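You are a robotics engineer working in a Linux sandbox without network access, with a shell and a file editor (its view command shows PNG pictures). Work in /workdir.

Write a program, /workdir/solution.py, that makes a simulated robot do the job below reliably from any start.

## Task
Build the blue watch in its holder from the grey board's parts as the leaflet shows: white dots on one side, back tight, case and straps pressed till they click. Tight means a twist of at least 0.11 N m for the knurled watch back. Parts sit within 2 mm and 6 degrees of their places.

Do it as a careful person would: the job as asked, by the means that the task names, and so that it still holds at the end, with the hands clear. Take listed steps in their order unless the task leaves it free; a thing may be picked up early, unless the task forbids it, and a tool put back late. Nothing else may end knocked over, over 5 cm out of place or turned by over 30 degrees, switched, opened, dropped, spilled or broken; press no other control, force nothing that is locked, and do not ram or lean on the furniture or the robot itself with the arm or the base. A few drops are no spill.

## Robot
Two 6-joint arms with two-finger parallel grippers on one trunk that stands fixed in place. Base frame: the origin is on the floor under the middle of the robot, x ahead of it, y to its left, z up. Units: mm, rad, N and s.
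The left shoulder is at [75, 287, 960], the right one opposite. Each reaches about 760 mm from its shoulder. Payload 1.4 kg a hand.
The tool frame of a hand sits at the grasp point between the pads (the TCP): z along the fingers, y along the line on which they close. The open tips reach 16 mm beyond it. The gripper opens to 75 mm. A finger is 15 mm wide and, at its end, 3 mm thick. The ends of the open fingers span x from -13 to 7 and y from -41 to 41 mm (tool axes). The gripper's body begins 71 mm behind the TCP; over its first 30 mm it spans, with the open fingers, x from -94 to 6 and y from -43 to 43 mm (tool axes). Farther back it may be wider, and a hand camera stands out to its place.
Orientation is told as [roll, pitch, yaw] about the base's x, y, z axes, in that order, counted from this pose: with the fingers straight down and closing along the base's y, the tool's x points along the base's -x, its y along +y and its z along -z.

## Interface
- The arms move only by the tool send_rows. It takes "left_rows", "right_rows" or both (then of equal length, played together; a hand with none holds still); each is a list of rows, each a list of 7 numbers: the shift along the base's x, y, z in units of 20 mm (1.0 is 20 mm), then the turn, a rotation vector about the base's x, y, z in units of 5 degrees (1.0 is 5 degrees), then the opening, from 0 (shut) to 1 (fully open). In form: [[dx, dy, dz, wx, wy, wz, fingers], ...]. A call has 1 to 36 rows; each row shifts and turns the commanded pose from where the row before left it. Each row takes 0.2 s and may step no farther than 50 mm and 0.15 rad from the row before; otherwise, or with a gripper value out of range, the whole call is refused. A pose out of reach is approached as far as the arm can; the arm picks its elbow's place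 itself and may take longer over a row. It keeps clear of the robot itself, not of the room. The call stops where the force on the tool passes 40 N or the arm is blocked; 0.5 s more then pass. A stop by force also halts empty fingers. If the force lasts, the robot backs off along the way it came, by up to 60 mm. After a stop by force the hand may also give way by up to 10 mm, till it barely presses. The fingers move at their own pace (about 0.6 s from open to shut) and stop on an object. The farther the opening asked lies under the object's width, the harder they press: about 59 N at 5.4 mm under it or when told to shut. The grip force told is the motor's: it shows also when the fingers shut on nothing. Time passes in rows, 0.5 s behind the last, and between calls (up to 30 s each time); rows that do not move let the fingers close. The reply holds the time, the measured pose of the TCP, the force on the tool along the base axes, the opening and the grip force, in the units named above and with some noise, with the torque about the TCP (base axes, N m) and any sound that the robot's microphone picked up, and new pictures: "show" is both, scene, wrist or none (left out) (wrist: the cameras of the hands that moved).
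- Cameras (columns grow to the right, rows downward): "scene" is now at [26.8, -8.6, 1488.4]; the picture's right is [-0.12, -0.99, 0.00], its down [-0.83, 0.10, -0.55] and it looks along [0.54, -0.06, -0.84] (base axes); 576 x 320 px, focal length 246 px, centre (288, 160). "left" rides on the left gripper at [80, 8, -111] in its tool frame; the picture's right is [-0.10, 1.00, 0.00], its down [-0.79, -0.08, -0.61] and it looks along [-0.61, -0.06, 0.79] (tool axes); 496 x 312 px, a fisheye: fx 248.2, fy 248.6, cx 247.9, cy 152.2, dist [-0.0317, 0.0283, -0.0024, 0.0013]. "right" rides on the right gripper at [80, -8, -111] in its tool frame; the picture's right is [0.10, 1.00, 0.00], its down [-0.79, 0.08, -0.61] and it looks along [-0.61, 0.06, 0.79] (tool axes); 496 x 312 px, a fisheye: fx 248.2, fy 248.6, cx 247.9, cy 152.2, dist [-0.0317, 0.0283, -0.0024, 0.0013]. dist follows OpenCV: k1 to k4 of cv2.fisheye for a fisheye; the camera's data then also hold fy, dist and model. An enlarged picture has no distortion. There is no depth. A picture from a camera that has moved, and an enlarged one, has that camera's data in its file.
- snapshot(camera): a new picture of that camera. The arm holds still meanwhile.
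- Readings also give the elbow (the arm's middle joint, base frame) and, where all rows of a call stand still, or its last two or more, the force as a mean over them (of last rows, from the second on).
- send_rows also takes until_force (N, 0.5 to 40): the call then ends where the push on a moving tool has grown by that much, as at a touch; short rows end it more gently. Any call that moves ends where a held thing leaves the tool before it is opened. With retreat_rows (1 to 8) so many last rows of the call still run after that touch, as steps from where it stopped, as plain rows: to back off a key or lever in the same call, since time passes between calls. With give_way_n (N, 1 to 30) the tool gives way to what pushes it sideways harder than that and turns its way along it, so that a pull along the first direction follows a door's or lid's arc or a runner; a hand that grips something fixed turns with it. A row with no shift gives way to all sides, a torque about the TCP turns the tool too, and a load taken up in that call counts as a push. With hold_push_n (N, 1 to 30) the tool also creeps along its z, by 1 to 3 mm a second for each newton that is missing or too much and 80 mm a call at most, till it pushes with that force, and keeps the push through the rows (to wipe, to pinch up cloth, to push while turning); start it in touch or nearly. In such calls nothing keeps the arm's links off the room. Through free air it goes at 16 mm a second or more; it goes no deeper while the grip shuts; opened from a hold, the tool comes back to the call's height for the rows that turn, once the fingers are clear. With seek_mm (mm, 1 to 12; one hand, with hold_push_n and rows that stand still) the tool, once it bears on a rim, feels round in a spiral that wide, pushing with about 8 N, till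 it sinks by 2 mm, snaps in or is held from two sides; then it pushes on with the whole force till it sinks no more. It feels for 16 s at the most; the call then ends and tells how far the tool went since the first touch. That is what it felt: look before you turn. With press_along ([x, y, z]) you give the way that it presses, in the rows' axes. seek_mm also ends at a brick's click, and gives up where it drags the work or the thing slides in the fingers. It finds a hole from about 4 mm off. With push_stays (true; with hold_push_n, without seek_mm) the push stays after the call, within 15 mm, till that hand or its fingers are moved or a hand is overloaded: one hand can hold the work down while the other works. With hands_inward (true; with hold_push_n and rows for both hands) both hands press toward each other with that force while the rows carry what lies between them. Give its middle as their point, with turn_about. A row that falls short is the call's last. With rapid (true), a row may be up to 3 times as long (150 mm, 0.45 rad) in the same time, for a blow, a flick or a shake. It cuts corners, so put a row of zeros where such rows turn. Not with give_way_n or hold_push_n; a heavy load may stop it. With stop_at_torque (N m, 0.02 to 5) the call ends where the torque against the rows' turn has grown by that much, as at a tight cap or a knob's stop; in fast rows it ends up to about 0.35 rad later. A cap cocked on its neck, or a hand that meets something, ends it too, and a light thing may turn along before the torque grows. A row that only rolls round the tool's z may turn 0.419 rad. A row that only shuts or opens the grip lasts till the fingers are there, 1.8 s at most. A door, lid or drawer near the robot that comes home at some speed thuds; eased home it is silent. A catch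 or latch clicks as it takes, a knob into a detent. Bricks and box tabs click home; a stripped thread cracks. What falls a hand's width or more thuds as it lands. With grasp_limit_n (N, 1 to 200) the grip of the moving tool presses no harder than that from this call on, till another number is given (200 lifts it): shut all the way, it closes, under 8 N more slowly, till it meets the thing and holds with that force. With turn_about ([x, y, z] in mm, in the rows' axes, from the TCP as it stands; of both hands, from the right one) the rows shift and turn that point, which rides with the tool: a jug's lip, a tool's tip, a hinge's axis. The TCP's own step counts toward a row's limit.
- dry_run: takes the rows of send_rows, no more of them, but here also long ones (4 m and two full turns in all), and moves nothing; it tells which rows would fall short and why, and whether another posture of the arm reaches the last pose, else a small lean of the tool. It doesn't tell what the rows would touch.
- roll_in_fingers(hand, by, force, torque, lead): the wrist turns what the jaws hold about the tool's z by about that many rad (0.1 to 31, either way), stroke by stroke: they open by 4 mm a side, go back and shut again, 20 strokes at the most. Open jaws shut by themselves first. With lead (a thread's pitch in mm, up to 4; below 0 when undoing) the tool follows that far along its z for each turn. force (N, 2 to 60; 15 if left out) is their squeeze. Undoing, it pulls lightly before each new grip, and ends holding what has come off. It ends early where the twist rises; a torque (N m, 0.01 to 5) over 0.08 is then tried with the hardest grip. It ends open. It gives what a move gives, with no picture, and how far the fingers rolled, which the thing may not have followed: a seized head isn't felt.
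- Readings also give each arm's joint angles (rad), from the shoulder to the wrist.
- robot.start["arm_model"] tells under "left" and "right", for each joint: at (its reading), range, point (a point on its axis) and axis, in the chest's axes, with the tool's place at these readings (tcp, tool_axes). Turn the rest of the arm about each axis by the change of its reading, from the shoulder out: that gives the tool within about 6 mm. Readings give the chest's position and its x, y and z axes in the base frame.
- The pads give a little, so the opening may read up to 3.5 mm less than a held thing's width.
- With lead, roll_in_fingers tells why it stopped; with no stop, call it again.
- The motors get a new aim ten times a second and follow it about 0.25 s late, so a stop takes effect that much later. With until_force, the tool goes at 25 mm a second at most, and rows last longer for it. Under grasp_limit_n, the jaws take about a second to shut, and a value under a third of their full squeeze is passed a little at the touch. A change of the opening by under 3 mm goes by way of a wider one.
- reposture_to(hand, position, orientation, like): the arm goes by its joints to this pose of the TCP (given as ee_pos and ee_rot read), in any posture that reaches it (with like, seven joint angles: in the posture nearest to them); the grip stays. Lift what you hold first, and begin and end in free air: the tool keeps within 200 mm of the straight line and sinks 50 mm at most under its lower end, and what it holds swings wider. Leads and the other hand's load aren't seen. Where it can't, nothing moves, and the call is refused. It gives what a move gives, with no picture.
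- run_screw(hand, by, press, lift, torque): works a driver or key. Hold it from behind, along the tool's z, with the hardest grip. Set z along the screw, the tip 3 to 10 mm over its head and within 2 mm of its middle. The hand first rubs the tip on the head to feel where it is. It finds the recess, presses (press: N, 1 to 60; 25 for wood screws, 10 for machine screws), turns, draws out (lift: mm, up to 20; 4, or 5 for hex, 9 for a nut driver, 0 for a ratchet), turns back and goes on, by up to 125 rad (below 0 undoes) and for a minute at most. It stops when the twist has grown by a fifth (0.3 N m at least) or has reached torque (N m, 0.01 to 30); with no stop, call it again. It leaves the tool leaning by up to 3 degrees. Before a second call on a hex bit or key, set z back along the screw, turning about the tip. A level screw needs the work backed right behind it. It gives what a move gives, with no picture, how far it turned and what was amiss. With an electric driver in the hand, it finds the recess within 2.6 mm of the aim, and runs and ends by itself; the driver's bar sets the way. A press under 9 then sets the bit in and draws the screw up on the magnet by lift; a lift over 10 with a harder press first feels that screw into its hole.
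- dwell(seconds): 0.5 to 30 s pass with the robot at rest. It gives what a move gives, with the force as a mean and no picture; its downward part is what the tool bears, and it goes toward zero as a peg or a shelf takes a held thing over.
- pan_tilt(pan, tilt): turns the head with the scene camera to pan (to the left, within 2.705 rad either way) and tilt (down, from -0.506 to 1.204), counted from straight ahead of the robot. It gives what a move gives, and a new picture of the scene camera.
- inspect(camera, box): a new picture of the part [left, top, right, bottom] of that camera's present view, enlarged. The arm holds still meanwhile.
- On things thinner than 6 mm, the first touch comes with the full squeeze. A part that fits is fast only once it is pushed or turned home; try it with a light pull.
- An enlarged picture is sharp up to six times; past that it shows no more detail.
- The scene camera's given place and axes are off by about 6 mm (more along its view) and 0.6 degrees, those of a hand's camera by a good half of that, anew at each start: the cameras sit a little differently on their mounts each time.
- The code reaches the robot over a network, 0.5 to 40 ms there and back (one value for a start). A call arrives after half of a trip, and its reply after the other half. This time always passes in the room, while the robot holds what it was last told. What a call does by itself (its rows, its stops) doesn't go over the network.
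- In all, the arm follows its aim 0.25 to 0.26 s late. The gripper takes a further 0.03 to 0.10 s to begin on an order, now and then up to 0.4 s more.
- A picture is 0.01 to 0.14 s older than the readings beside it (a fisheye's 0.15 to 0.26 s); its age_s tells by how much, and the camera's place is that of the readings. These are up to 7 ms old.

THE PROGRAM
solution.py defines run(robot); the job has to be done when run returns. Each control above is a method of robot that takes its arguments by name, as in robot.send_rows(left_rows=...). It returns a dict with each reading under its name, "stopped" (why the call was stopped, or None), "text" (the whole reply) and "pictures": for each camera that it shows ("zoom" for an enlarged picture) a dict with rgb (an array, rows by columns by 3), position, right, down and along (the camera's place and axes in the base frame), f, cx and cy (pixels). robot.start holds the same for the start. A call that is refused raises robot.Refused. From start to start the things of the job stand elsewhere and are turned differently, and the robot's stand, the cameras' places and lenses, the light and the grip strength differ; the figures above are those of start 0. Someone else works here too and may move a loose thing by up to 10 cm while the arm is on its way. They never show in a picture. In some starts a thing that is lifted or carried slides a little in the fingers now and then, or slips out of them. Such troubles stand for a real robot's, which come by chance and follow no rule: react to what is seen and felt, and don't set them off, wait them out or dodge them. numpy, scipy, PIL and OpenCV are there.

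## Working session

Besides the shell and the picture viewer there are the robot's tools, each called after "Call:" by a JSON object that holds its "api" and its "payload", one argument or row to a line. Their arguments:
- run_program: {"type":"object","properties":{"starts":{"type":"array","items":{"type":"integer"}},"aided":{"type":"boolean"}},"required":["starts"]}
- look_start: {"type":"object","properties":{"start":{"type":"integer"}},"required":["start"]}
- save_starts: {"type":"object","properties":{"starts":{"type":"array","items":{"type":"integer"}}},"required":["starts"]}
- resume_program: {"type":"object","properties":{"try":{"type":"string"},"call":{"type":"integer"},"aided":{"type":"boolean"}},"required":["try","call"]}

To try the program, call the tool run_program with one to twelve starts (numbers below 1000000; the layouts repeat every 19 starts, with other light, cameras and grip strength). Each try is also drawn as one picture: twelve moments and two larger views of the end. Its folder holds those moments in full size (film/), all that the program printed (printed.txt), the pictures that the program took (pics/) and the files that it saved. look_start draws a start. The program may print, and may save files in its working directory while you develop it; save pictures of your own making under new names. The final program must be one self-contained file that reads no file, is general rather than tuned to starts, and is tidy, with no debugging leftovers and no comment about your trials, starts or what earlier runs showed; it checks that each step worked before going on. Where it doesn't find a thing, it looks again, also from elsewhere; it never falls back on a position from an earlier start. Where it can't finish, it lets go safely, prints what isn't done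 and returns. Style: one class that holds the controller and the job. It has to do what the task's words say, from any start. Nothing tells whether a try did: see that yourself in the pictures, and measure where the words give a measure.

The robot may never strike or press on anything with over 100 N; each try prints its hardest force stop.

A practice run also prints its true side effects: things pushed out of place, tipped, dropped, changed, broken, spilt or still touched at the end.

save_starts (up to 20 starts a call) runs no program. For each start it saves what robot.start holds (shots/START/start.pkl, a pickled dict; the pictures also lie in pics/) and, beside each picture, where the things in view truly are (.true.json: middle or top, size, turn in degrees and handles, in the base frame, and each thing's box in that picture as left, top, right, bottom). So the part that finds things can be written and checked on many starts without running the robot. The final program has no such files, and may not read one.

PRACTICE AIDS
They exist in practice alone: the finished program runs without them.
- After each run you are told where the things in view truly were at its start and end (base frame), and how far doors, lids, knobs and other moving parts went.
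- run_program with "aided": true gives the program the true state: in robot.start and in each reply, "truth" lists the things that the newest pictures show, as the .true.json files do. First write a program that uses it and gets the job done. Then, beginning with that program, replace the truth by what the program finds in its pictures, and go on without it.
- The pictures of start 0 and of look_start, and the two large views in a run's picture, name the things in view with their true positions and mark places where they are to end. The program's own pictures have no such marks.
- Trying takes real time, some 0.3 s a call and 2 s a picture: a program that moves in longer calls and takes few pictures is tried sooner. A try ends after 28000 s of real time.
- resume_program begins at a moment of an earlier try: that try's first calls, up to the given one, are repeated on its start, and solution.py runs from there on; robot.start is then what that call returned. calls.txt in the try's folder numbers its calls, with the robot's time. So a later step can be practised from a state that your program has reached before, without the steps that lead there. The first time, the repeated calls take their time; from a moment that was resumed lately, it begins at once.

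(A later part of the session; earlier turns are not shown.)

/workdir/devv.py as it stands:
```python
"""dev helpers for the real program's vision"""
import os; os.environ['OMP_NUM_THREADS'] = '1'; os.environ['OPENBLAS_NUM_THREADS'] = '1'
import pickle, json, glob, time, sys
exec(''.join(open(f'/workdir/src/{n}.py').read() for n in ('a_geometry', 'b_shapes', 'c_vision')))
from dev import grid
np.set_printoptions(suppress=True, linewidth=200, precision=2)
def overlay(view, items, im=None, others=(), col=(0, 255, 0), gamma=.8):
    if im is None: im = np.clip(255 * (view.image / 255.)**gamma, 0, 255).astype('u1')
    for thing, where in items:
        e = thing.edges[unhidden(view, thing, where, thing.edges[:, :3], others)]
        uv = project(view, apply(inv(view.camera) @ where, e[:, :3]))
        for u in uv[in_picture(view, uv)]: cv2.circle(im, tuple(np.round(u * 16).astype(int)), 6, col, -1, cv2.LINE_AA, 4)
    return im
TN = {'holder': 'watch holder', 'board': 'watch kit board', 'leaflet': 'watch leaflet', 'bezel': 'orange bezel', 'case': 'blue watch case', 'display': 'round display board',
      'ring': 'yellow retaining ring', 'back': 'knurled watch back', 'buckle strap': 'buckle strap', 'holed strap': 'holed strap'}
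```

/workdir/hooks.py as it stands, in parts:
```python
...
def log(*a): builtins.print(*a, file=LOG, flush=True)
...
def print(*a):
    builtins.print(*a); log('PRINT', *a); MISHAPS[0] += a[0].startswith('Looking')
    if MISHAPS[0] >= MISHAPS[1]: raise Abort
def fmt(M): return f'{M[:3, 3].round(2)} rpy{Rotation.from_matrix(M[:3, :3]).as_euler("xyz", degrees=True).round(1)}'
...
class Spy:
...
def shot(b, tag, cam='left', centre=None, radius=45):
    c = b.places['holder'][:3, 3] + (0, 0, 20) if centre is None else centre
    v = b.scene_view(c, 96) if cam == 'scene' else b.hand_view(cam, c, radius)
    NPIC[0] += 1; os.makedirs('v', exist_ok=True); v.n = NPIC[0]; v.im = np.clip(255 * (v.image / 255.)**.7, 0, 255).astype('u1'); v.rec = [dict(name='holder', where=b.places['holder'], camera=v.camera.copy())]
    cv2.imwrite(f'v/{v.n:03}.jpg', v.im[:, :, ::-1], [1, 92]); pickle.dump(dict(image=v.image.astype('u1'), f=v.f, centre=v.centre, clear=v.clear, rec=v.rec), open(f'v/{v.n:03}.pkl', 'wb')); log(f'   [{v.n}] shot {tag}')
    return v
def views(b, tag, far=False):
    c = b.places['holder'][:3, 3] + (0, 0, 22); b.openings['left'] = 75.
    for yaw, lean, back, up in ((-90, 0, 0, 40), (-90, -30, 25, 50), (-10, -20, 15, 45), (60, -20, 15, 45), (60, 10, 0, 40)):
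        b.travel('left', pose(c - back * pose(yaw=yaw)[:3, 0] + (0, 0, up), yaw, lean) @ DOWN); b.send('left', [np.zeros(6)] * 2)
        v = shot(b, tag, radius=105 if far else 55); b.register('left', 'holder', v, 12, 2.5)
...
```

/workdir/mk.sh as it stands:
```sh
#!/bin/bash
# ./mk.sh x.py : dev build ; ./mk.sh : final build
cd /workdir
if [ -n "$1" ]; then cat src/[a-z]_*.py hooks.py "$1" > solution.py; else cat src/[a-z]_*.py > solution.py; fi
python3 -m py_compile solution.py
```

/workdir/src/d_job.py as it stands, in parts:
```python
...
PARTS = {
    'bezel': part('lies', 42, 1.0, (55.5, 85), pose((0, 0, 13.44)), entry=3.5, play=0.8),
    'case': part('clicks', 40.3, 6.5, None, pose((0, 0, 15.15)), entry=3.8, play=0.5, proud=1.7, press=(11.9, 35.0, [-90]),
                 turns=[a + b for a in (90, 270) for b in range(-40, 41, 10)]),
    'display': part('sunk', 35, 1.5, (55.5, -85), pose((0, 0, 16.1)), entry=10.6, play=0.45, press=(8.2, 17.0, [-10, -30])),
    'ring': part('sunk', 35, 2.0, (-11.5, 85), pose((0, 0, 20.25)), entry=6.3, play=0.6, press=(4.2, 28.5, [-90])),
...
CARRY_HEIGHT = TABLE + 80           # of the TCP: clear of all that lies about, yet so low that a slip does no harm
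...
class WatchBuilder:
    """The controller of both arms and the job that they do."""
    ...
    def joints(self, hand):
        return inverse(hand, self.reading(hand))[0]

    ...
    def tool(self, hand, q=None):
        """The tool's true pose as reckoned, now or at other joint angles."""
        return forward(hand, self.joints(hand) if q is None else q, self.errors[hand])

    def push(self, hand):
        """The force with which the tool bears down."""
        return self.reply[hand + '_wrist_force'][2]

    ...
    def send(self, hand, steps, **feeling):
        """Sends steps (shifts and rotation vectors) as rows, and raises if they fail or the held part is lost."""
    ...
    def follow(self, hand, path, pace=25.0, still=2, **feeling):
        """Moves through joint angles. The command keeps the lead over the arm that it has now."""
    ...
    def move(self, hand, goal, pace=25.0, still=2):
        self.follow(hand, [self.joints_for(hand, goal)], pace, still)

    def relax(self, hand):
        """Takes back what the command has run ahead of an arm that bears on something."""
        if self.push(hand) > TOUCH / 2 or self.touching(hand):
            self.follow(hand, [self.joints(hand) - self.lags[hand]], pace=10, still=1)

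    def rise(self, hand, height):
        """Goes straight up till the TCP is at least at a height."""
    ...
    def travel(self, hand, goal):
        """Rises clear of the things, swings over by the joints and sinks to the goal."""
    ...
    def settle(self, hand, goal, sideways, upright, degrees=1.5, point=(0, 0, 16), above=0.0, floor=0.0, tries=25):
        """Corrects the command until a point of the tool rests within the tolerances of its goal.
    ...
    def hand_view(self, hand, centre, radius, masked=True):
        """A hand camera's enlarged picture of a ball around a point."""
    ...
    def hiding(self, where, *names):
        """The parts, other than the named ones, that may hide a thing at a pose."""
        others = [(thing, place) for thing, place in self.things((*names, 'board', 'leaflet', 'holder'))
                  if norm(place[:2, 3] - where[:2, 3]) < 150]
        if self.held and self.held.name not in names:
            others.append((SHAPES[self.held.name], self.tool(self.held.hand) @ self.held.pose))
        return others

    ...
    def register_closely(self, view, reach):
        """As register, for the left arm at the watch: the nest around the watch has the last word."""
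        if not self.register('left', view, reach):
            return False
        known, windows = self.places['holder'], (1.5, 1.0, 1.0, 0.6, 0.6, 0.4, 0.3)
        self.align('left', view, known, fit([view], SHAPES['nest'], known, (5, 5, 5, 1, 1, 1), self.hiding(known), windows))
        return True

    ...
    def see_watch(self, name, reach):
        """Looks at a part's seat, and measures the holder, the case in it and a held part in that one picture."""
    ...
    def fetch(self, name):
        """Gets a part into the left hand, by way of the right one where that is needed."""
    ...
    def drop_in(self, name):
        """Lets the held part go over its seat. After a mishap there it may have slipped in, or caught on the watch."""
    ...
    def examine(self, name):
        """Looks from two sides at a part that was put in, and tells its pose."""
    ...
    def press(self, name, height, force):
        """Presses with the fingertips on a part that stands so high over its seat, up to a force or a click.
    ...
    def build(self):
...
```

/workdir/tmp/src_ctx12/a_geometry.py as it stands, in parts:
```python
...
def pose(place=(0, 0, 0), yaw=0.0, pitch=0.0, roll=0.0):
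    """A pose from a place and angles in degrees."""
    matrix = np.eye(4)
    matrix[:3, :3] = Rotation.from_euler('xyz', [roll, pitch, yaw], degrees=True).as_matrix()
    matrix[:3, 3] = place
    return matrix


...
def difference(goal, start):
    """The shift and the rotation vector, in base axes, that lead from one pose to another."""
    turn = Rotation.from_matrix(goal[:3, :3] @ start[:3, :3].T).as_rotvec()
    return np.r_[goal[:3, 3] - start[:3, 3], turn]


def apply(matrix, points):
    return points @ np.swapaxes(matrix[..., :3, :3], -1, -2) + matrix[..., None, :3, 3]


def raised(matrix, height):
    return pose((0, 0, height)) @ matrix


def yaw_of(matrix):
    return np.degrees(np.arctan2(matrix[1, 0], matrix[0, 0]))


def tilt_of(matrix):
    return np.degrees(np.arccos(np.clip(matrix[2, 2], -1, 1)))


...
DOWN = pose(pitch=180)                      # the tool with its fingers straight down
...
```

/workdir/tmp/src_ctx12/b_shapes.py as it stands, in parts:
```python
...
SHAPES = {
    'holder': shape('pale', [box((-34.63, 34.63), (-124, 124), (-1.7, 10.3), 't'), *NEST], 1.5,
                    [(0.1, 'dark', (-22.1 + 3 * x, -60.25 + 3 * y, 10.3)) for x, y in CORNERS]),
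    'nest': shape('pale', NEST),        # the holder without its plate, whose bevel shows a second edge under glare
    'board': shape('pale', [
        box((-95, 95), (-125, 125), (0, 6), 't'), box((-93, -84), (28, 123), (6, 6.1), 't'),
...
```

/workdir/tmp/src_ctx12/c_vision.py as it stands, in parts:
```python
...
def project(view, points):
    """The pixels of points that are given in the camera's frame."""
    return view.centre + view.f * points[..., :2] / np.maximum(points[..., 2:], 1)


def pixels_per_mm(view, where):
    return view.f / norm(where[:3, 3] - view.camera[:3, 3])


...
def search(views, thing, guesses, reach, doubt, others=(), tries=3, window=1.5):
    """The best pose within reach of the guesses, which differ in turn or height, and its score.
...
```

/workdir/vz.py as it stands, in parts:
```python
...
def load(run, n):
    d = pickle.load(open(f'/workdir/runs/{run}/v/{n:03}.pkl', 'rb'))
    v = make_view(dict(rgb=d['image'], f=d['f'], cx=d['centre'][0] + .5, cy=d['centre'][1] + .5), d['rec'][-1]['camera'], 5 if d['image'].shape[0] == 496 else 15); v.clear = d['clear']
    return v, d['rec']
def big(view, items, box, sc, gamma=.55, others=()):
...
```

```bash
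cd /workdir && for r in 043_start45 043_start49 042_start20 042_start36 042_start24 041_start2 041_start16 040_start7 040_start3 038_start3 038_start4 038_start5; do echo "== $r"; grep -E "^(nudge|examine display|  RESULT|  clicked|PRINT|mount)" runs/$r/dev.txt | awk '/mount display/{f=1} /mount ring/{f=0} f' | grep -vE "^(examine|mount|nudge)" | sed 's/clicked False//; s/true.*//; s/  */ /g' | awk '/RESULT/{printf "\n%s", $0; next} {printf " |%s", $0}' | head -7 | cut -c1-200; done
```

```text
== 043_start45

 RESULT False [-0.5 0.1 1.8 -1.7 -6.9 3.8]  | F [-0.9, 0.4, 5.0] tip [ 1.07 -0.85 11.26] rpy[ 0.4 0.4 -10.2] | F [1.0, -0.8, 3.6] tip [-2.8 -0.42 11.15] rpy[ 0.4 0.3 -10.1]
 RESULT False [-0.4 0.1 1.7 -1.7 -6.7 3.6]  | F [-0.9, 1.1, 7.0] tip [-1.79 0.25 8.93] rpy[ 0.5 0.3 -10.2] | F [2.1, -2.6, 9.2] tip [-5.43 -1.61 8.71] rpy[-0.2 0.4 4.3]
 RESULT False [-0.4 0.1 1.4 -2. -4.6 3.7]  | F [2.3, -0.7, 9.5] tip [ 2.03 -1.14 9.48] rpy[ 1. 0.9 -10.2] | F [3.2, -2.2, 7.9] tip [-3.59 0.44 9.45] rpy[ 1. 1. -23.9]
 RESULT False [-0.3 0. 1.3 -1.9 -4.8 3.5]  | F [-2.1, 0.4, 5.5] tip [-0.09 0.85 9.75] rpy[ 0.2 0.8 -10.1] | F [0.1, 0.2, 5.3] tip [-3.99 0.01 9.39] rpy[-0.5 0.6 4.2]
 RESULT False [-0.4 0. 1.3 -2.1 -4.8 3.3]  | F [-1.1, 0.4, 8.2] tip [ 0.41 -1.33 9.3 ] rpy[ 0.1 1.3 -10.2] | F [2.1, -0.4, 3.8] tip [-6.88 0.94 9.54] rpy[ -0.1 1.8 -24.1]
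 RESULT False [-0.3 -0.1 0.3 0.1 -0.1 2.6] 
== 043_start49

 RESULT False [-0.2 -0.2 1.3 4.2 -2.8 0.4]  | F [-0.1, -0.1, 4.9] tip [ 1.18 -0.1 9.14] rpy[ 0.3 0.3 -9.9] | F [2.3, 1.1, 6.9] tip [ 0.01 -3.2 9.4 ] rpy[ 0.5 -0. -9.6]
 RESULT True [-0.4 -0.2 0.3 0.4 -0. 0.6] 
== 042_start20

 RESULT False [0.1 0. 1.4 4. 3.4 1.5]  | F [-1.4, 1.0, 4.4] tip [-1.94 0.56 8.59] rpy[-0.3 0.5 -9.3] | F [-4.4, 1.9, 3.9] tip [ 0.43 -3.38 8.7 ] rpy[ 0. 0.7 -9.3]
 RESULT True [ 0.3 -0.2 0.3 0.4 -0.2 1.4]  |PRINT The watch is built.
== 042_start36

 RESULT False [ 0.2 0.3 1.3 -2.5 1.6 2.4]  | F [-1.6, 1.1, 4.2] tip [-0.32 -0.17 8.29] rpy[ 0.2 0.4 -9.7] | F [-1.6, -2.7, 4.9] tip [0.64 2.9 8.24] rpy[-0.3 0.7 -9.7]
 RESULT False [ 0.2 0.3 0.3 0.3 -0.1 2.2]  | F [-0.6, -0.2, 6.8] tip [-0.54 0.23 7.84] rpy[ -0.1 0.2 -10. ] | F [1.5, -0.9, 7.4] tip [-0.81 0.71 7.95] rpy[ -0.3 0.5 -12.8]
 RESULT True [-0.1 0.4 0.3 0.4 -0.2 -0.2]  |PRINT The watch is built.
== 042_start24

 RESULT False [-0.1 0.6 1.6 -4. -2.1 -5.4]  | F [2.6, -1.0, 5.1] tip [-0.55 1.04 9.34] rpy[ 0.5 0.7 -10.1] | F [0.4, -0.1, 1.9] tip [-3.8 7.32 9.37] rpy[ 0.6 0.9 -9.8]
 RESULT False [-0.1 0.4 1.4 -4.4 -2.1 -5.7]  | F [-1.3, -0.1, 7.3] tip [-1.2 -0.36 9.17] rpy[ 0.7 0.5 -10.2] | F [-0.4, -2.7, 4.1] tip [-4.32 6.79 8.78] rpy[ 1. 0.7 -10.2]
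 RESULT False [-0.2 0.4 1.4 -4.3 -2.2 -5.8]  | F [-1.4, 0.1, 10.4] tip [-0.68 -1.1 8.01] rpy[ 0.1 0.5 -10.3] | F [1.2, -3.1, 10.0] tip [-2.02 1.75 8.09] rpy[ -0. 0.3 -10.3]
 RESULT False [-0.3 0.4 1.5 -4.7 -2.4 -6.2]  | F [0.4, -1.2, 4.4] tip [ 0.62 -0.71 10.03] rpy[ 0.2 -0.3 -10.1] | F [-1.1, -1.5, 3.5] tip [-2.29 5.07 10.14] rpy[ 0.6 -0. -10. ]
 RESULT False [-0.3 0.4 1.5 -4.6 -2.4 -6.3]  | F [-1.8, -0.3, 6.4] tip [-0. 0.27 8.59] rpy[ 0.7 0.2 -9.9] | F [2.0, -3.2, 7.3] tip [-1.88 4.46 8.47] rpy[ 0.8 0.1 -10. ]
 RESULT False [-0.3 0.4 1.5 -4.6 -2.4 -6.4]  | F [1.4, -0.6, 10.1] tip [0.41 0.12 8.48] rpy[ 0.9 0.7 -10. ] | F [1.4, -3.7, 7.2] tip [-1.09 2.88 8.48] rpy[ 0.6 0.6 -10. ]
== 041_start2

 RESULT False [-0.2 0.7 2. -3.4 -1.9 0.3]  | F [-0.8, -0.7, 6.6] tip [-0.45 -0.86 9.32] rpy[ 0.3 -0.2 -9.8] | F [0.1, -1.1, 7.4] tip [-0.5 1.37 9.1 ] rpy[ 0.1 -0.7 -11.7]
 RESULT False [-0.1 0.6 1.9 -3.4 -1.8 0.2]  | F [-0.8, -0.6, 11.2] tip [0.04 0.54 8.8 ] rpy[ 0.5 1.2 -10.2] | F [1.2, -1.3, 12.7] tip [0.23 2.22 8.68] rpy[ 0.4 0.6 -12.4]
 RESULT False [-0.2 0.6 1.9 -3.5 -1.7 0.1]  | F [-0.7, 0.2, 16.8] tip [-1.22 -0.56 7.57] rpy[ -0.5 1.7 -10.2] | F [-0.6, -0.2, 16.1] tip [-2.34 1.77 7.41] rpy[ -0.5 1.5 -12.3]
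 RESULT False [-0.2 0.5 1.9 -3.4 -1.8 0. ]  | F [-0.5, 0.7, 6.6] tip [ 1.9 -0.98 13.69] rpy[ 0.3 -0.2 -9.9] | F [1.8, -1.8, 7.1] tip [-0.04 1.83 12.46] rpy[ 0.6 -0.3 -11.7]
 RESULT False [-0.2 0.4 0.3 0.4 -0.4 5.4]  | F [-0.9, -0.7, 6.1] tip [ 1.07 -0.26 8.16] rpy[ 0.5 0.4 -10.1] | F [-1.2, 0.3, 5.7] tip [ 1.12 -0.99 8.19] rpy[ 0.4 0.7 -15.2]
 RESULT False [-0.2 0.5 0.4 0.2 -0.3 3.3]  | F [-1.0, 0.8, 6.1] tip [-0.01 -0.34 8.2 ] rpy[ 0.4 0.3 -10.2] | F [-1.3, 0.4, 6.6] tip [-0.5 -0.98 7.95] rpy[ 0. 0.4 -13.4]
== 041_start16

 RESULT False [ 0.1 -0. 1.6 5.2 3.8 -0.1]  | F [-1.0, 0.7, 6.7] tip [ 1.02 -0.18 10.75] rpy[ 0. -5.1 -9.8] | F [0.2, 0.3, 9.8] tip [ 0.84 -1.37 10.63] rpy[ 0.6 -4.3 -11.3]
 RESULT False [ 0.3 -0.2 1.3 4.3 3.5 0.1]  | F [-0.9, 0.4, 11.7] tip [ 0.4 -0.28 10.44] rpy[ 0.9 -4.9 -10.1] | F [-1.3, 1.5, 13.3] tip [ 0.16 -1.08 10.25] rpy[ 1.6 -4.2 -12.2]
 RESULT False [-0.1 -0.8 1.7 3.3 3.6 -0.2]  | F [0.2, -0.1, 16.1] tip [ 1.57 -0.48 9.56] rpy[ 0.6 -3.7 -9.7] | F [-0.9, 0.8, 15.7] tip [ 1.85 -1.14 9.41] rpy[ 1.1 -2.9 -11.3]
 RESULT False [ 0. -0.1 1.6 4.7 3.5 -0. ]  | F [1.1, -1.1, 9.2] tip [ 2.41 -0.53 10.6 ] rpy[ 0.2 -6. -9.6] | F [0.6, 0.6, 8.6] tip [ 2.57 -1.22 10.71] rpy[ 0.8 -5.4 -11. ]
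 RESULT False [ 0. -0.2 1.5 4.3 3.4 -0.1]  | F [-0.9, 0.6, 11.6] tip [ 1.15 -0.69 10.35] rpy[ -0.1 -4.7 -10.3] | F [1.0, 0.5, 13.6] tip [ 1.07 -1.16 10.22] rpy[ 0.6 -4.3 -11.5]
 RESULT False [ 0.2 -0.2 1.4 4.1 3.2 0.1]  | F [-0.8, 0.1, 16.9] tip [1.6 0.12 9.34] rpy[ 1. -4.7 -9.8] | F [-1.8, 1.1, 16.7] tip [ 1.76 -0.81 9.05] rpy[ 1.5 -4.1 -12.1]
== 040_start7

 RESULT False [-0.2 -0.1 1.3 4.1 -2.8 2.1]  | F [-1.1, 1.9, 6.4] tip [-0.12 0.08 9.86] rpy[ 0.2 -0. -9.7] | F [-0.9, 1.5, 10.0] tip [-1.48 -1.32 9.52] rpy[ 0.7 -0.4 -13.2]
 RESULT False [-0.2 -0.1 1.3 4. -3.2 2.1]  | F [0.3, 0.2, 11.6] tip [ 1.24 -0.62 8.71] rpy[ 0.1 0.6 -9.2] | F [2.1, -0.5, 12.4] tip [-0.33 -1.98 8.61] rpy[ 0.6 0.6 -12.9]
 RESULT False [-0.2 -0. 1.3 3.9 -3.3 2.6]  | F [-0.6, -0.2, 16.7] tip [-2. -0.26 5.99] rpy[ 0.1 2.3 -10. ] | F [3.2, 0.5, 18.1] tip [-2.8 -1.95 6.07] rpy[ 0.7 2.1 -14.7]
 RESULT True [-0.5 0.1 0.2 0.4 -0.4 -2.4] 
== 040_start3

 RESULT False [-0. 1.7 1.5 -5.8 2.9 0.2]  | F [-0.6, 0.7, 7.3] tip [-0.5 -0.15 9.33] rpy[-0.9 -0.1 -9.9] | F [-1.5, -0.7, 7.0] tip [0.2 1.48 9.11] rpy[ -1.2 -0.1 -11.7]
 RESULT False [ 0.1 0.3 1.4 -3.1 3.1 1.2]  | F [-0.2, -0.2, 12.8] tip [-0.69 -0.14 8.01] rpy[-0.5 1. -9.6] | F [-1.5, 1.0, 12.1] tip [0.16 1.33 7.9 ] rpy[ -0.6 1.3 -12.6]
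 RESULT True [ 0.3 0.4 1.1 -1.9 2.2 1.7] 
== 038_start3

 RESULT False [ 0.1 -0.4 1.5 6.3 -1.6 -3.6]  | F [-0.7, -0.7, 7.2] tip [-1.29 -0.29 7.62] rpy[-0.4 1.1 -9.3] | F [-0.8, 1.4, 5.9] tip [-1.46 -2.62 7.5 ] rpy[ 0.1 1.1 -6.4]
 RESULT True [ 0.1 -0.3 0.5 0.3 -0.4 0.5] 
== 038_start4

 RESULT False [-0.3 -0.1 1.4 4.4 -2.8 2. ]  | F [-0.8, -0.5, 6.7] tip [ 0.66 0.12 10.49] rpy[-0.4 0.6 -9.4] | F [2.4, 0.7, 8.2] tip [ 0.17 -1.79 10.19] rpy[ -0.1 0.6 -10.5]
 RESULT False [-0.2 -0.1 1.4 4.5 -3. 2. ]  | F [-0.2, -0.1, 6.2] tip [-1.21 0.4 10.25] rpy[-0.6 0.9 -9.4] | F [0.9, 0.3, 7.7] tip [-1.95 -0.96 10.35] rpy[ -0.2 0.8 -10.9]
 RESULT False [-0.3 -0.1 1.3 4.6 -2.9 2. ]  | F [-0.2, -0.6, 7.7] tip [ 0.38 -0.12 10.45] rpy[-0.3 1. -9.6] | F [1.3, 0.2, 7.1] tip [-0.56 -1.63 10.45] rpy[ 0. 0.9 -11. ]
 RESULT False [-0.3 -0.1 1.4 4.5 -3. 2.1]  | F [0.1, 0.0, 7.4] tip [ 2.24 -0.87 10.05] rpy[-0.3 0. -9.3] | F [2.2, 0.3, 9.5] tip [ 1.65 -2.14 10.05] rpy[ 0.1 0.1 -10.4]
 RESULT False [-0.3 -0.1 1.3 4.5 -3.1 2.3]  | F [0.6, -0.2, 7.4] tip [ 1.14 -0.58 10.58] rpy[-0.8 0.9 -9.6] | F [-0.3, 0.5, 7.1] tip [ 0.23 -1.92 10.28] rpy[ -0.7 1.1 -11.2]
 RESULT False [-0.3 -0.1 1.3 4.5 -3. 2.3]  | F [-0.1, 0.8, 6.2] tip [ 0.33 -0.15 10.04] rpy[-0.3 0.4 -9.5] | F [1.6, 0.4, 7.4] tip [-0.21 -1.8 10.14] rpy[ -0.1 0.2 -10.6]
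== 038_start5

 RESULT False [-0.1 0.4 1.6 -3.4 2.9 -1.8]  | F [0.2, -0.2, 7.7] tip [-1.55 -0.85 8.35] rpy[ 0.2 0.5 -9.8] | F [-0.3, -0.3, 7.1] tip [-0.96 1.47 8.06] rpy[-0.1 1. -8.6]
 RESULT False [-0.2 1. 1.8 -1.5 2.5 -0.9]  | F [2.9, -0.1, 6.6] tip [ 0.7 -1.04 9.03] rpy[ -0.5 -0. -10.3] | F [-2.5, 0.3, 5.5] tip [1.16 0. 9.14] rpy[ -0.4 0.5 -10.1]
 RESULT False [ 0.1 0.3 1.4 -3.3 2.8 -1.6]  | F [-0.7, 0.4, 6.4] tip [-0.4 0.37 8.28] rpy[ -0.3 0.4 -11. ] | F [-2.0, 0.0, 6.3] tip [0.12 1.55 7.69] rpy[ -0.4 1.1 -10.3]
 RESULT False [ 0.2 0.3 1.3 -3.3 2.8 -1.3]  | F [0.4, 0.4, 7.1] tip [-1.54 1.04 8.84] rpy[ 0.7 0.3 -9.5] | F [-2.8, 0.3, 5.3] tip [-1.38 2.2 8.66] rpy[ 0.1 1.2 -8.8]
 RESULT False [ 0.2 0.2 1.3 -3.4 2.9 -1.4]  | F [-1.4, 0.4, 6.8] tip [ 2.81 -1.44 9.08] rpy[-0.2 -0.3 -9.1] | F [-0.9, 0.5, 5.7] tip [ 3. -0.44 9.09] rpy[-0.3 0.2 -8.4]
 RESULT False [ 0.1 0.3 1.3 -3.1 2.9 -1.6]  | F [-0.8, 0.3, 6.5] tip [-0.06 0.2 8.24] rpy[-0. 0.4 -9.4] | F [-0.9, -0.8, 7.0] tip [0.23 0.88 7.95] rpy[-0.5 1.1 -8.4]
```

```bash
cd /workdir; ls
```

```text
__pycache__
bun.py
cal_fing.py
cal_fing2.py
cal_h2.py
cal_h3.py
cal_holder.py
cal_p2.py
cal_p3.py
cal_parts.py
d.sh
dev.py
devv.py
e1.py
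e10.py
e11.py
e12.py
e13.py
e2.py
e3.py
e4.py
e5.py
e6.py
e7.py
e8.py
e9.py
ed.py
eng.py
explib.py
f.sh
hooks.py
j.sh
kin.py
mk.sh
models.py
mont.py
pics
res.sh
runs
s.sh
shots
solution.py
src
start0
t1.py
t13.py
t14.py
t15.py
t16.py
t17.py
t18.py
t19.py
t2.py
t20.py
t21.py
t22.py
t23.py
t24.py
t25.py
t26.py
t27.py
t28.py
t29.py
t3.py
t30.py
t31.py
t32.py
t33.py
t34.py
t35.py
t36.py
t37.py
t38.py
t39.py
t4.py
t40.py
t43.py
t44.py
t45.py
t46.py
t47.py
t48.py
t49.py
t5.py
t50.py
t51.py
t52.py
t53.py
t54.py
t6.py
t7.py
t8.py
t9.py
t_col.py
t_col2.py
t_scene.py
tmp
v.py
vz.py
x0.py
x1.py
x11.py
x2.py
x3.py
x4.py
x5.py
x6.py
x7.py
x8.py
x9.py
xl.py
ylib.py
```

```bash
cd /workdir && cat vz.py; awk '/mount display/{f=1} f' runs/043_start38/dev.txt | grep -E "search display" | sed -n 1,14p | cut -c1-160
```

```text
"""usage: vz.py run n [x0 y0 x1 y1 scale] : raw (gamma) and overlay side by side"""
from devv import *
def load(run, n):
    d = pickle.load(open(f'/workdir/runs/{run}/v/{n:03}.pkl', 'rb'))
    v = make_view(dict(rgb=d['image'], f=d['f'], cx=d['centre'][0] + .5, cy=d['centre'][1] + .5), d['rec'][-1]['camera'], 5 if d['image'].shape[0] == 496 else 15); v.clear = d['clear']
    return v, d['rec']
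def big(view, items, box, sc, gamma=.55, others=()):
    x0, y0, x1, y1 = box
    im = np.clip(255 * (view.image / 255.)**gamma, 0, 255).astype('u1')[y0:y1, x0:x1]
    im = cv2.resize(im, None, fx=sc, fy=sc, interpolation=cv2.INTER_CUBIC)
    for k, (thing, where) in enumerate(items):
        e = thing.edges[unhidden(view, thing, where, thing.edges[:, :3], [o for j, o in enumerate(items) if j != k] + list(others))]
        uv = project(view, apply(inv(view.camera) @ where, e[:, :3]))
        for u in uv[in_picture(view, uv)]: cv2.circle(im, tuple(np.round(((u - (x0, y0) + .5) * sc - .5) * 16).astype(int)), 10, [(0, 255, 0), (255, 0, 255), (0, 255, 255), (255, 255, 0)][k % 4], -1, cv2.LINE_AA, 4)
    return im
if __name__ == '__main__':
    run, n = sys.argv[1], int(sys.argv[2]); a = sys.argv[3:]
    v, rec = load(run, n)
    box = [int(x) for x in a[:4]] if a else [0, 0, v.image.shape[1], v.image.shape[0]]; sc = float(a[4]) if a else 1.4
    last = {r['name']: (SHAPES[r['name']], v.camera @ inv(r['camera']) @ r['where']) for r in rec}
    cv2.imwrite('/tmp/m.png', np.hstack([big(v, [], box, sc), big(v, list(last.values()), box, sc)])[:, :, ::-1])
   [34] search display n=49 r=25 score 2.07 [ 565.72 -249.9   790.93] rpy[-0.1 -0.5 -9.9] moved [-0.83 -3.16 -3.08] 7.0s
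   [35] search display n=9 r=8 score 1.93 [ 566.29 -248.25  793.24] rpy[  0.2  -0.2 -10.2] moved [-0.26 -1.5  -0.77] 0.8s
   [36] search display n=1 r=2.5 score 1.60 [412.36  -2.3  809.18] rpy[-0.2  0.  -0.6] moved [ 0.29 -0.29  0.66] 0.5s
   [37] search display n=1 r=15 score 2.00 [414.12   3.05 780.04] rpy[-0.  -0.1  0.7] moved [-1.18  3.    0.04] 0.5s
   [38] search display n=49 r=25 score 2.08 [410.4    2.19 783.43] rpy[-0.2  0.3  0.5] moved [-3.72 -0.86  3.39] 5.5s
   [39] search display n=9 r=8 score 2.07 [414.72   3.5  779.9 ] rpy[-0.1  0.2  0.5] moved [ 0.6   0.46 -0.14] 1.9s
   [40] search display n=1 r=2.5 score 1.83 [472.42 157.26 823.72] rpy[ 0.1 -0.4  1.4] moved [0.28 0.79 0.88] 0.1s
   [41] search display n=1 r=2.5 score 1.83 [473.09 158.3  811.78] rpy[ 0.  -0.4  1.1] moved [0.13 0.2  0.47] 0.1s
   [42] search display n=1 r=2.5 score 1.87 [472.95 159.06 809.76] rpy[0.1 0.5 0.4] moved [0.01 0.04 0.05] 0.1s
   [43, 44] search display n=5 r=1.5 score 1.63 [473.45 157.28 797.83] rpy[ 0.1 -0.2  0.7] moved [ 0.64 -1.31  0.03] 2.7s
   [43, 44] search display n=135 r=8 score 1.91 [472.47 158.3  799.38] rpy[ 4.4 -5.3 -0.2] moved [-0.33 -0.29 -3.42] 68.5s
   [47, 48] search display n=5 r=1.5 score 1.77 [472.07 157.68 798.73] rpy[ 1.1 -0.1 -0.9] moved [-0.51 -0.67  0.93] 1.6s
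   [47, 48] search display n=135 r=8 score 1.87 [472.29 158.06 799.18] rpy[ 4.1 -4.3 -0.9] moved [-0.28 -0.29 -3.62] 50.3s
   [51, 52] search display n=5 r=1.5 score 1.78 [471.99 157.44 798.35] rpy[ 0.9 -0.2 -0.5] moved [-0.57 -0.79  0.55] 1.0s
```

```bash
cd /workdir && cat > t55.py <<'E'
from vz import *
run = sys.argv[1]; ims = []
for n in map(int, sys.argv[2:]):
    v, rec = load(run, n)
    last = {r['name']: (SHAPES[r['name']], v.camera @ inv(r['camera']) @ r['where']) for r in rec if r['name'] != 'holder'}
    c = project(v, apply(inv(v.camera) @ last['display'][1], np.array([[0, 0, 6.]])))[0].astype(int); R = 95
    box = [c[0] - R, c[1] - R, c[0] + R, c[1] + R]
    ims.append(np.hstack([big(v, [], box, 3.6), big(v, list(last.values()), box, 3.6)])); print(v.camera[:3, 3] - last['display'][1][:3, 3], pixels_per_mm(v, last['display'][1]))
cv2.imwrite('/tmp/m.png', np.vstack(ims)[:, :, ::-1])
E
python3 t55.py 043_start38 47 48
```

```text
[-119.46   53.56  152.47] 3.8270892959712888
[ 12.75  94.95 151.61] 3.564719737941112
```

View /tmp/m.png

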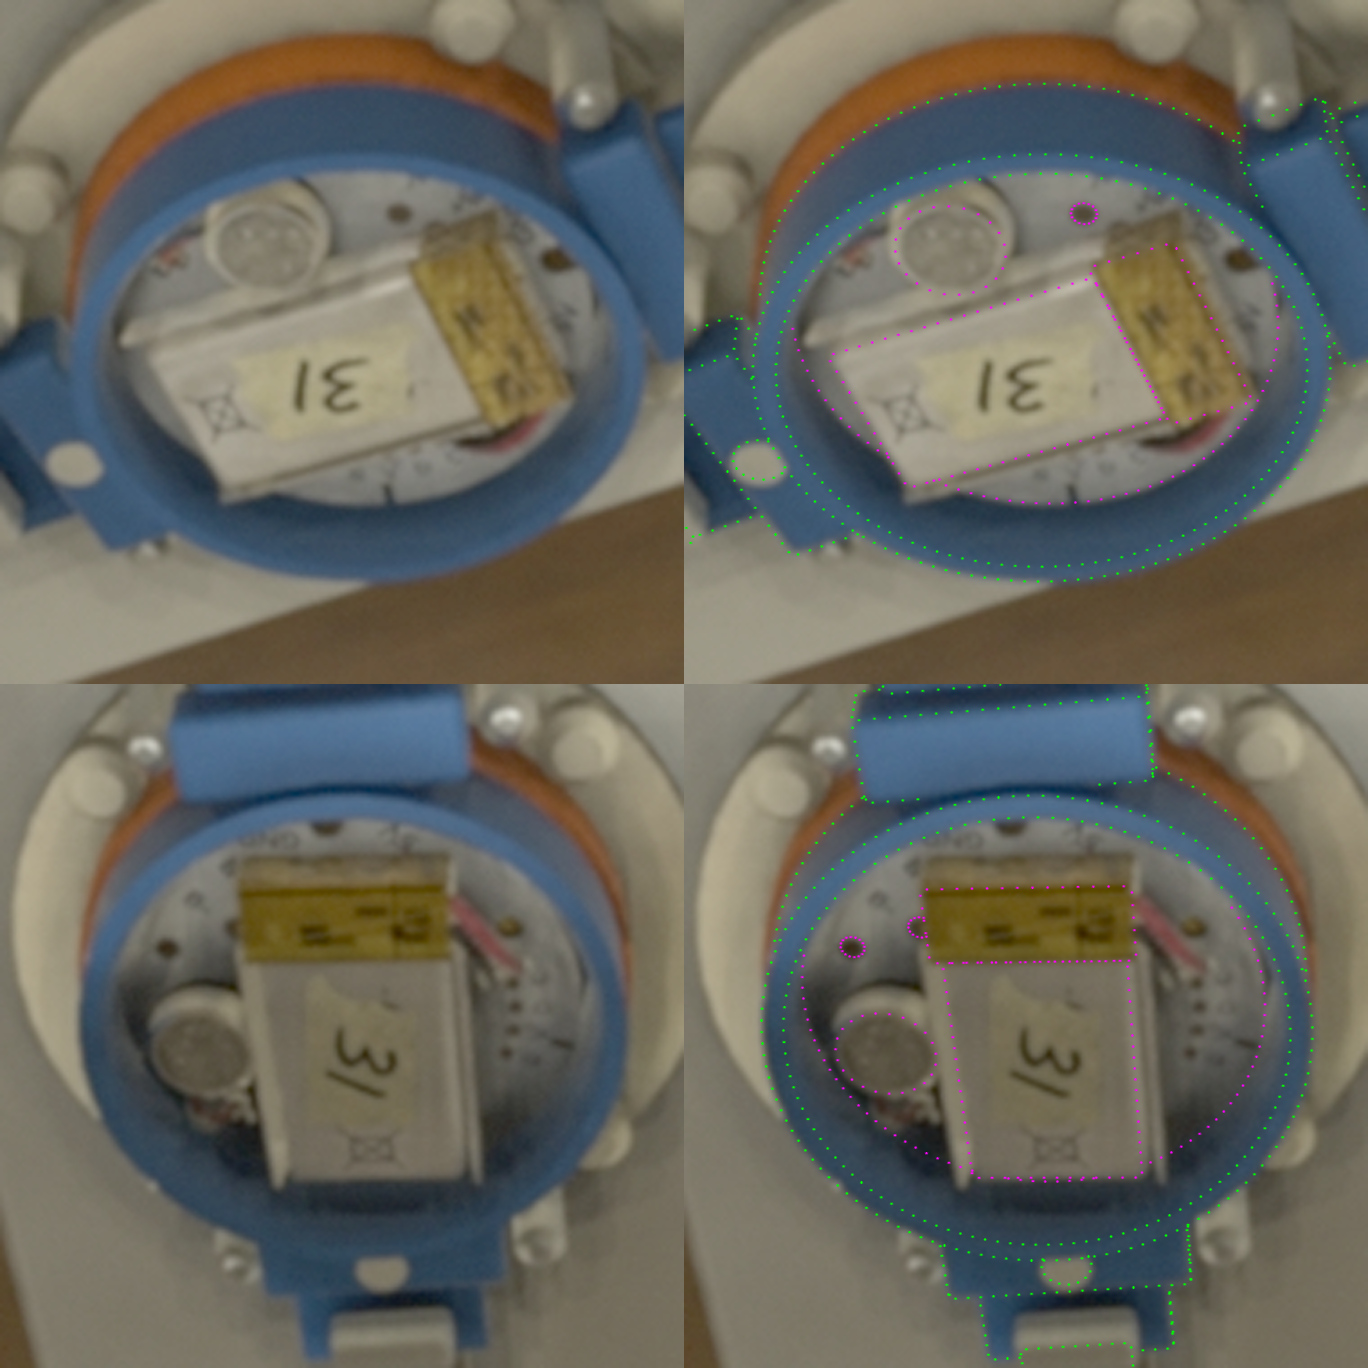

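```bash
cd /workdir
cat > x12.py <<'E'

def quick(b):
    name = 'display'; thing, spec, views = SHAPES[name], PARTS[name], []
    b.rise('left', CARRY_HEIGHT); b.openings['left'] = 65.0
    for yaw, back in ((-20, 35), (-90, 0)):
        over = b.places['holder'] @ pose((0, 0, 62), yaw)
        b.travel('left', over @ pose((-back, 0, 0), pitch=-5) @ DOWN); views.append(b.see_watch(name, 12))
    seat = b.seat(name); others = b.hiding(seat, name)
    guesses = [seat @ pose((0, 0, .3), y) for y in (-8, 0, 8)] + [seat @ pose((0, 0, 1.4), y, 5 * np.cos(a), 5 * np.sin(a)) for a in np.arange(8) * np.pi / 4 for y in (-6, 0, 6)]
    where, score = search(views, thing, guesses, 1.5, (2, 2, 2, 4, 4, 4), others, 2)
    if score < 1.6: where = b.examine(name)
    m = difference(where, seat) * [1, 1, 1, 57, 57, 57]
    log('  STATE', m.round(1), round(score, 2)); return where, tilt_of(where) > 1.9
def tipat(b): return fmt(inv(b.seat('display')) @ b.tool('left') @ pose((6.3, 0, 16)) @ DOWN)
def pinch(b, where, lean=-30):
    spot = inv(b.seat('display')) @ pose(apply(where, np.array([[0.7, 7.0, 5.2]]))[0], yaw_of(where) - 90, lean) @ DOWN @ pose((-6.3, 0, -16))
    b.openings['left'] = 18.5
    b.travel('left', raised(b.seat('display') @ spot, 14))
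    for reach in (12, 5):
        b.see_watch('display', reach)
        b.settle('left', b.seat('display') @ spot, 0.5, 1.5, point=(6.3, 0, 16), above=7)
    z = (b.seat('display') @ spot @ pose((6.3, 0, 16)))[2, 3]
    for _ in range(20):
        if b.push('left') > 3 or (b.tool('left') @ pose((6.3, 0, 16)))[2, 3] < z - 0.3: break
        b.follow('left', [b.joints('left') + (0, 0.006, 0, 0, 0, 0)], still=1)
    log('  down', tipat(b), b.reply['left_wrist_force'], b.reply['left_width'])
    b.openings['left'] = 0.0; b.send('left', [np.zeros(6)] * 7, grasp_limit_n=12)
    log('  PINCH w', b.reply['left_width'], b.reply['left_grasp_force'], tipat(b), b.reply['left_wrist_force'])
    return b.reply['left_width'] > 11
def unpinch(b):
    b.openings['left'] = 18.5; b.send('left', [np.zeros(6)] * 3, grasp_limit_n=200)
def rub_up(b, where):
    name = 'display'; miss, downhill = difference(where, b.seat(name)), where[:2, 2]
    b.press(name, miss[2] + 10 * norm(downhill), 4)
    start = b.tool('left'); change = pose((*(-5 * downhill / norm(downhill)), 0))
    for _ in range(9):
        b.move('left', change @ start, pace=1.5, still=1)
        if (b.tool('left') - start)[:2, 3] @ change[:2, 3] > 15: break
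    log('  rubbed', (b.tool('left') - start)[:3, 3], b.reply['left_wrist_force']); b.relax('left')
def experiment(b):
    rng = np.random.default_rng(int(abs(b.places['board'][1, 3]) * 100)); k = int(rng.integers(2)); tries = 0
    b.fetch('display'); b.drop_in('display'); log('  DROP rim')
    while True:
        where, jam = quick(b)
        if jam and (k + tries) % 2 == 0 and tries < 4:
            log('  TRY rub up'); rub_up(b, where); tries += 1
        elif jam:
            log('  TRY pinch'); tries += 1
            if pinch(b, where): shot(b, 'pinch')
            unpinch(b); b.relax('left')
        else:
            k += tries > 0; tries = 0
            if pinch(b, where):
                start = b.tool('left'); h = rng.choice([7, 14, 14])
                for _ in range(14):
                    up = b.tool('left')[2, 3] - start[2, 3]
                    if up > h - 1: break
                    b.move('left', raised(start, min(up + 3, h)), pace=2, still=1)
                v = b.hand_view('left', b.seat('display')[:3, 3] + (0, 0, 8), 62); b.register_closely(v, 5)
                w, s = search([v], SHAPES['display'], [raised(where, up + d) @ pose(roll=r) for d in (-2, 0, 2) for r in (-8, 0, 8)], 3, (2, 2, 2, 4, 4, 4), b.hiding(where, 'display'), 1)
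                log('  DROP', round(up, 1), (difference(w, b.seat('display')) * [1, 1, 1, 57, 57, 57]).round(1), round(s, 2), b.reply['left_width'], b.reply['left_wrist_force'])
            unpinch(b); b.relax('left')
def run(robot):
    b = WatchBuilder(Spy(robot)); b.todo = b.todo[:2]; b.withdraw = lambda: None
    try:
        b.build(); b.todo = ['display']; experiment(b)
    except RuntimeError as e: builtins.print('mishap', e); log('MISHAP', e)
    except Abort: builtins.print('dev abort'); log('ABORT')
LIMIT[0] = 1350
E
./mk.sh x12.py; python3 - <<'E'
import re,glob
for d in sorted(glob.glob('runs/043_start*')):
    L=open(d+'/dev.txt').read()
    print(d, re.findall(r'drop_in display @call \d+ t=(\S+)',L)[:1])
E
```

```text
runs/043_start38 ['566.6']
runs/043_start39 ['564.1']
runs/043_start40 ['431.0']
runs/043_start41 ['593.4']
runs/043_start42 ['428.2']
runs/043_start43 ['524.9']
runs/043_start44 ['520.5']
runs/043_start45 ['546.7']
runs/043_start46 ['469.1']
runs/043_start47 ['525.1']
runs/043_start48 ['529.2']
runs/043_start49 ['513.7']
```

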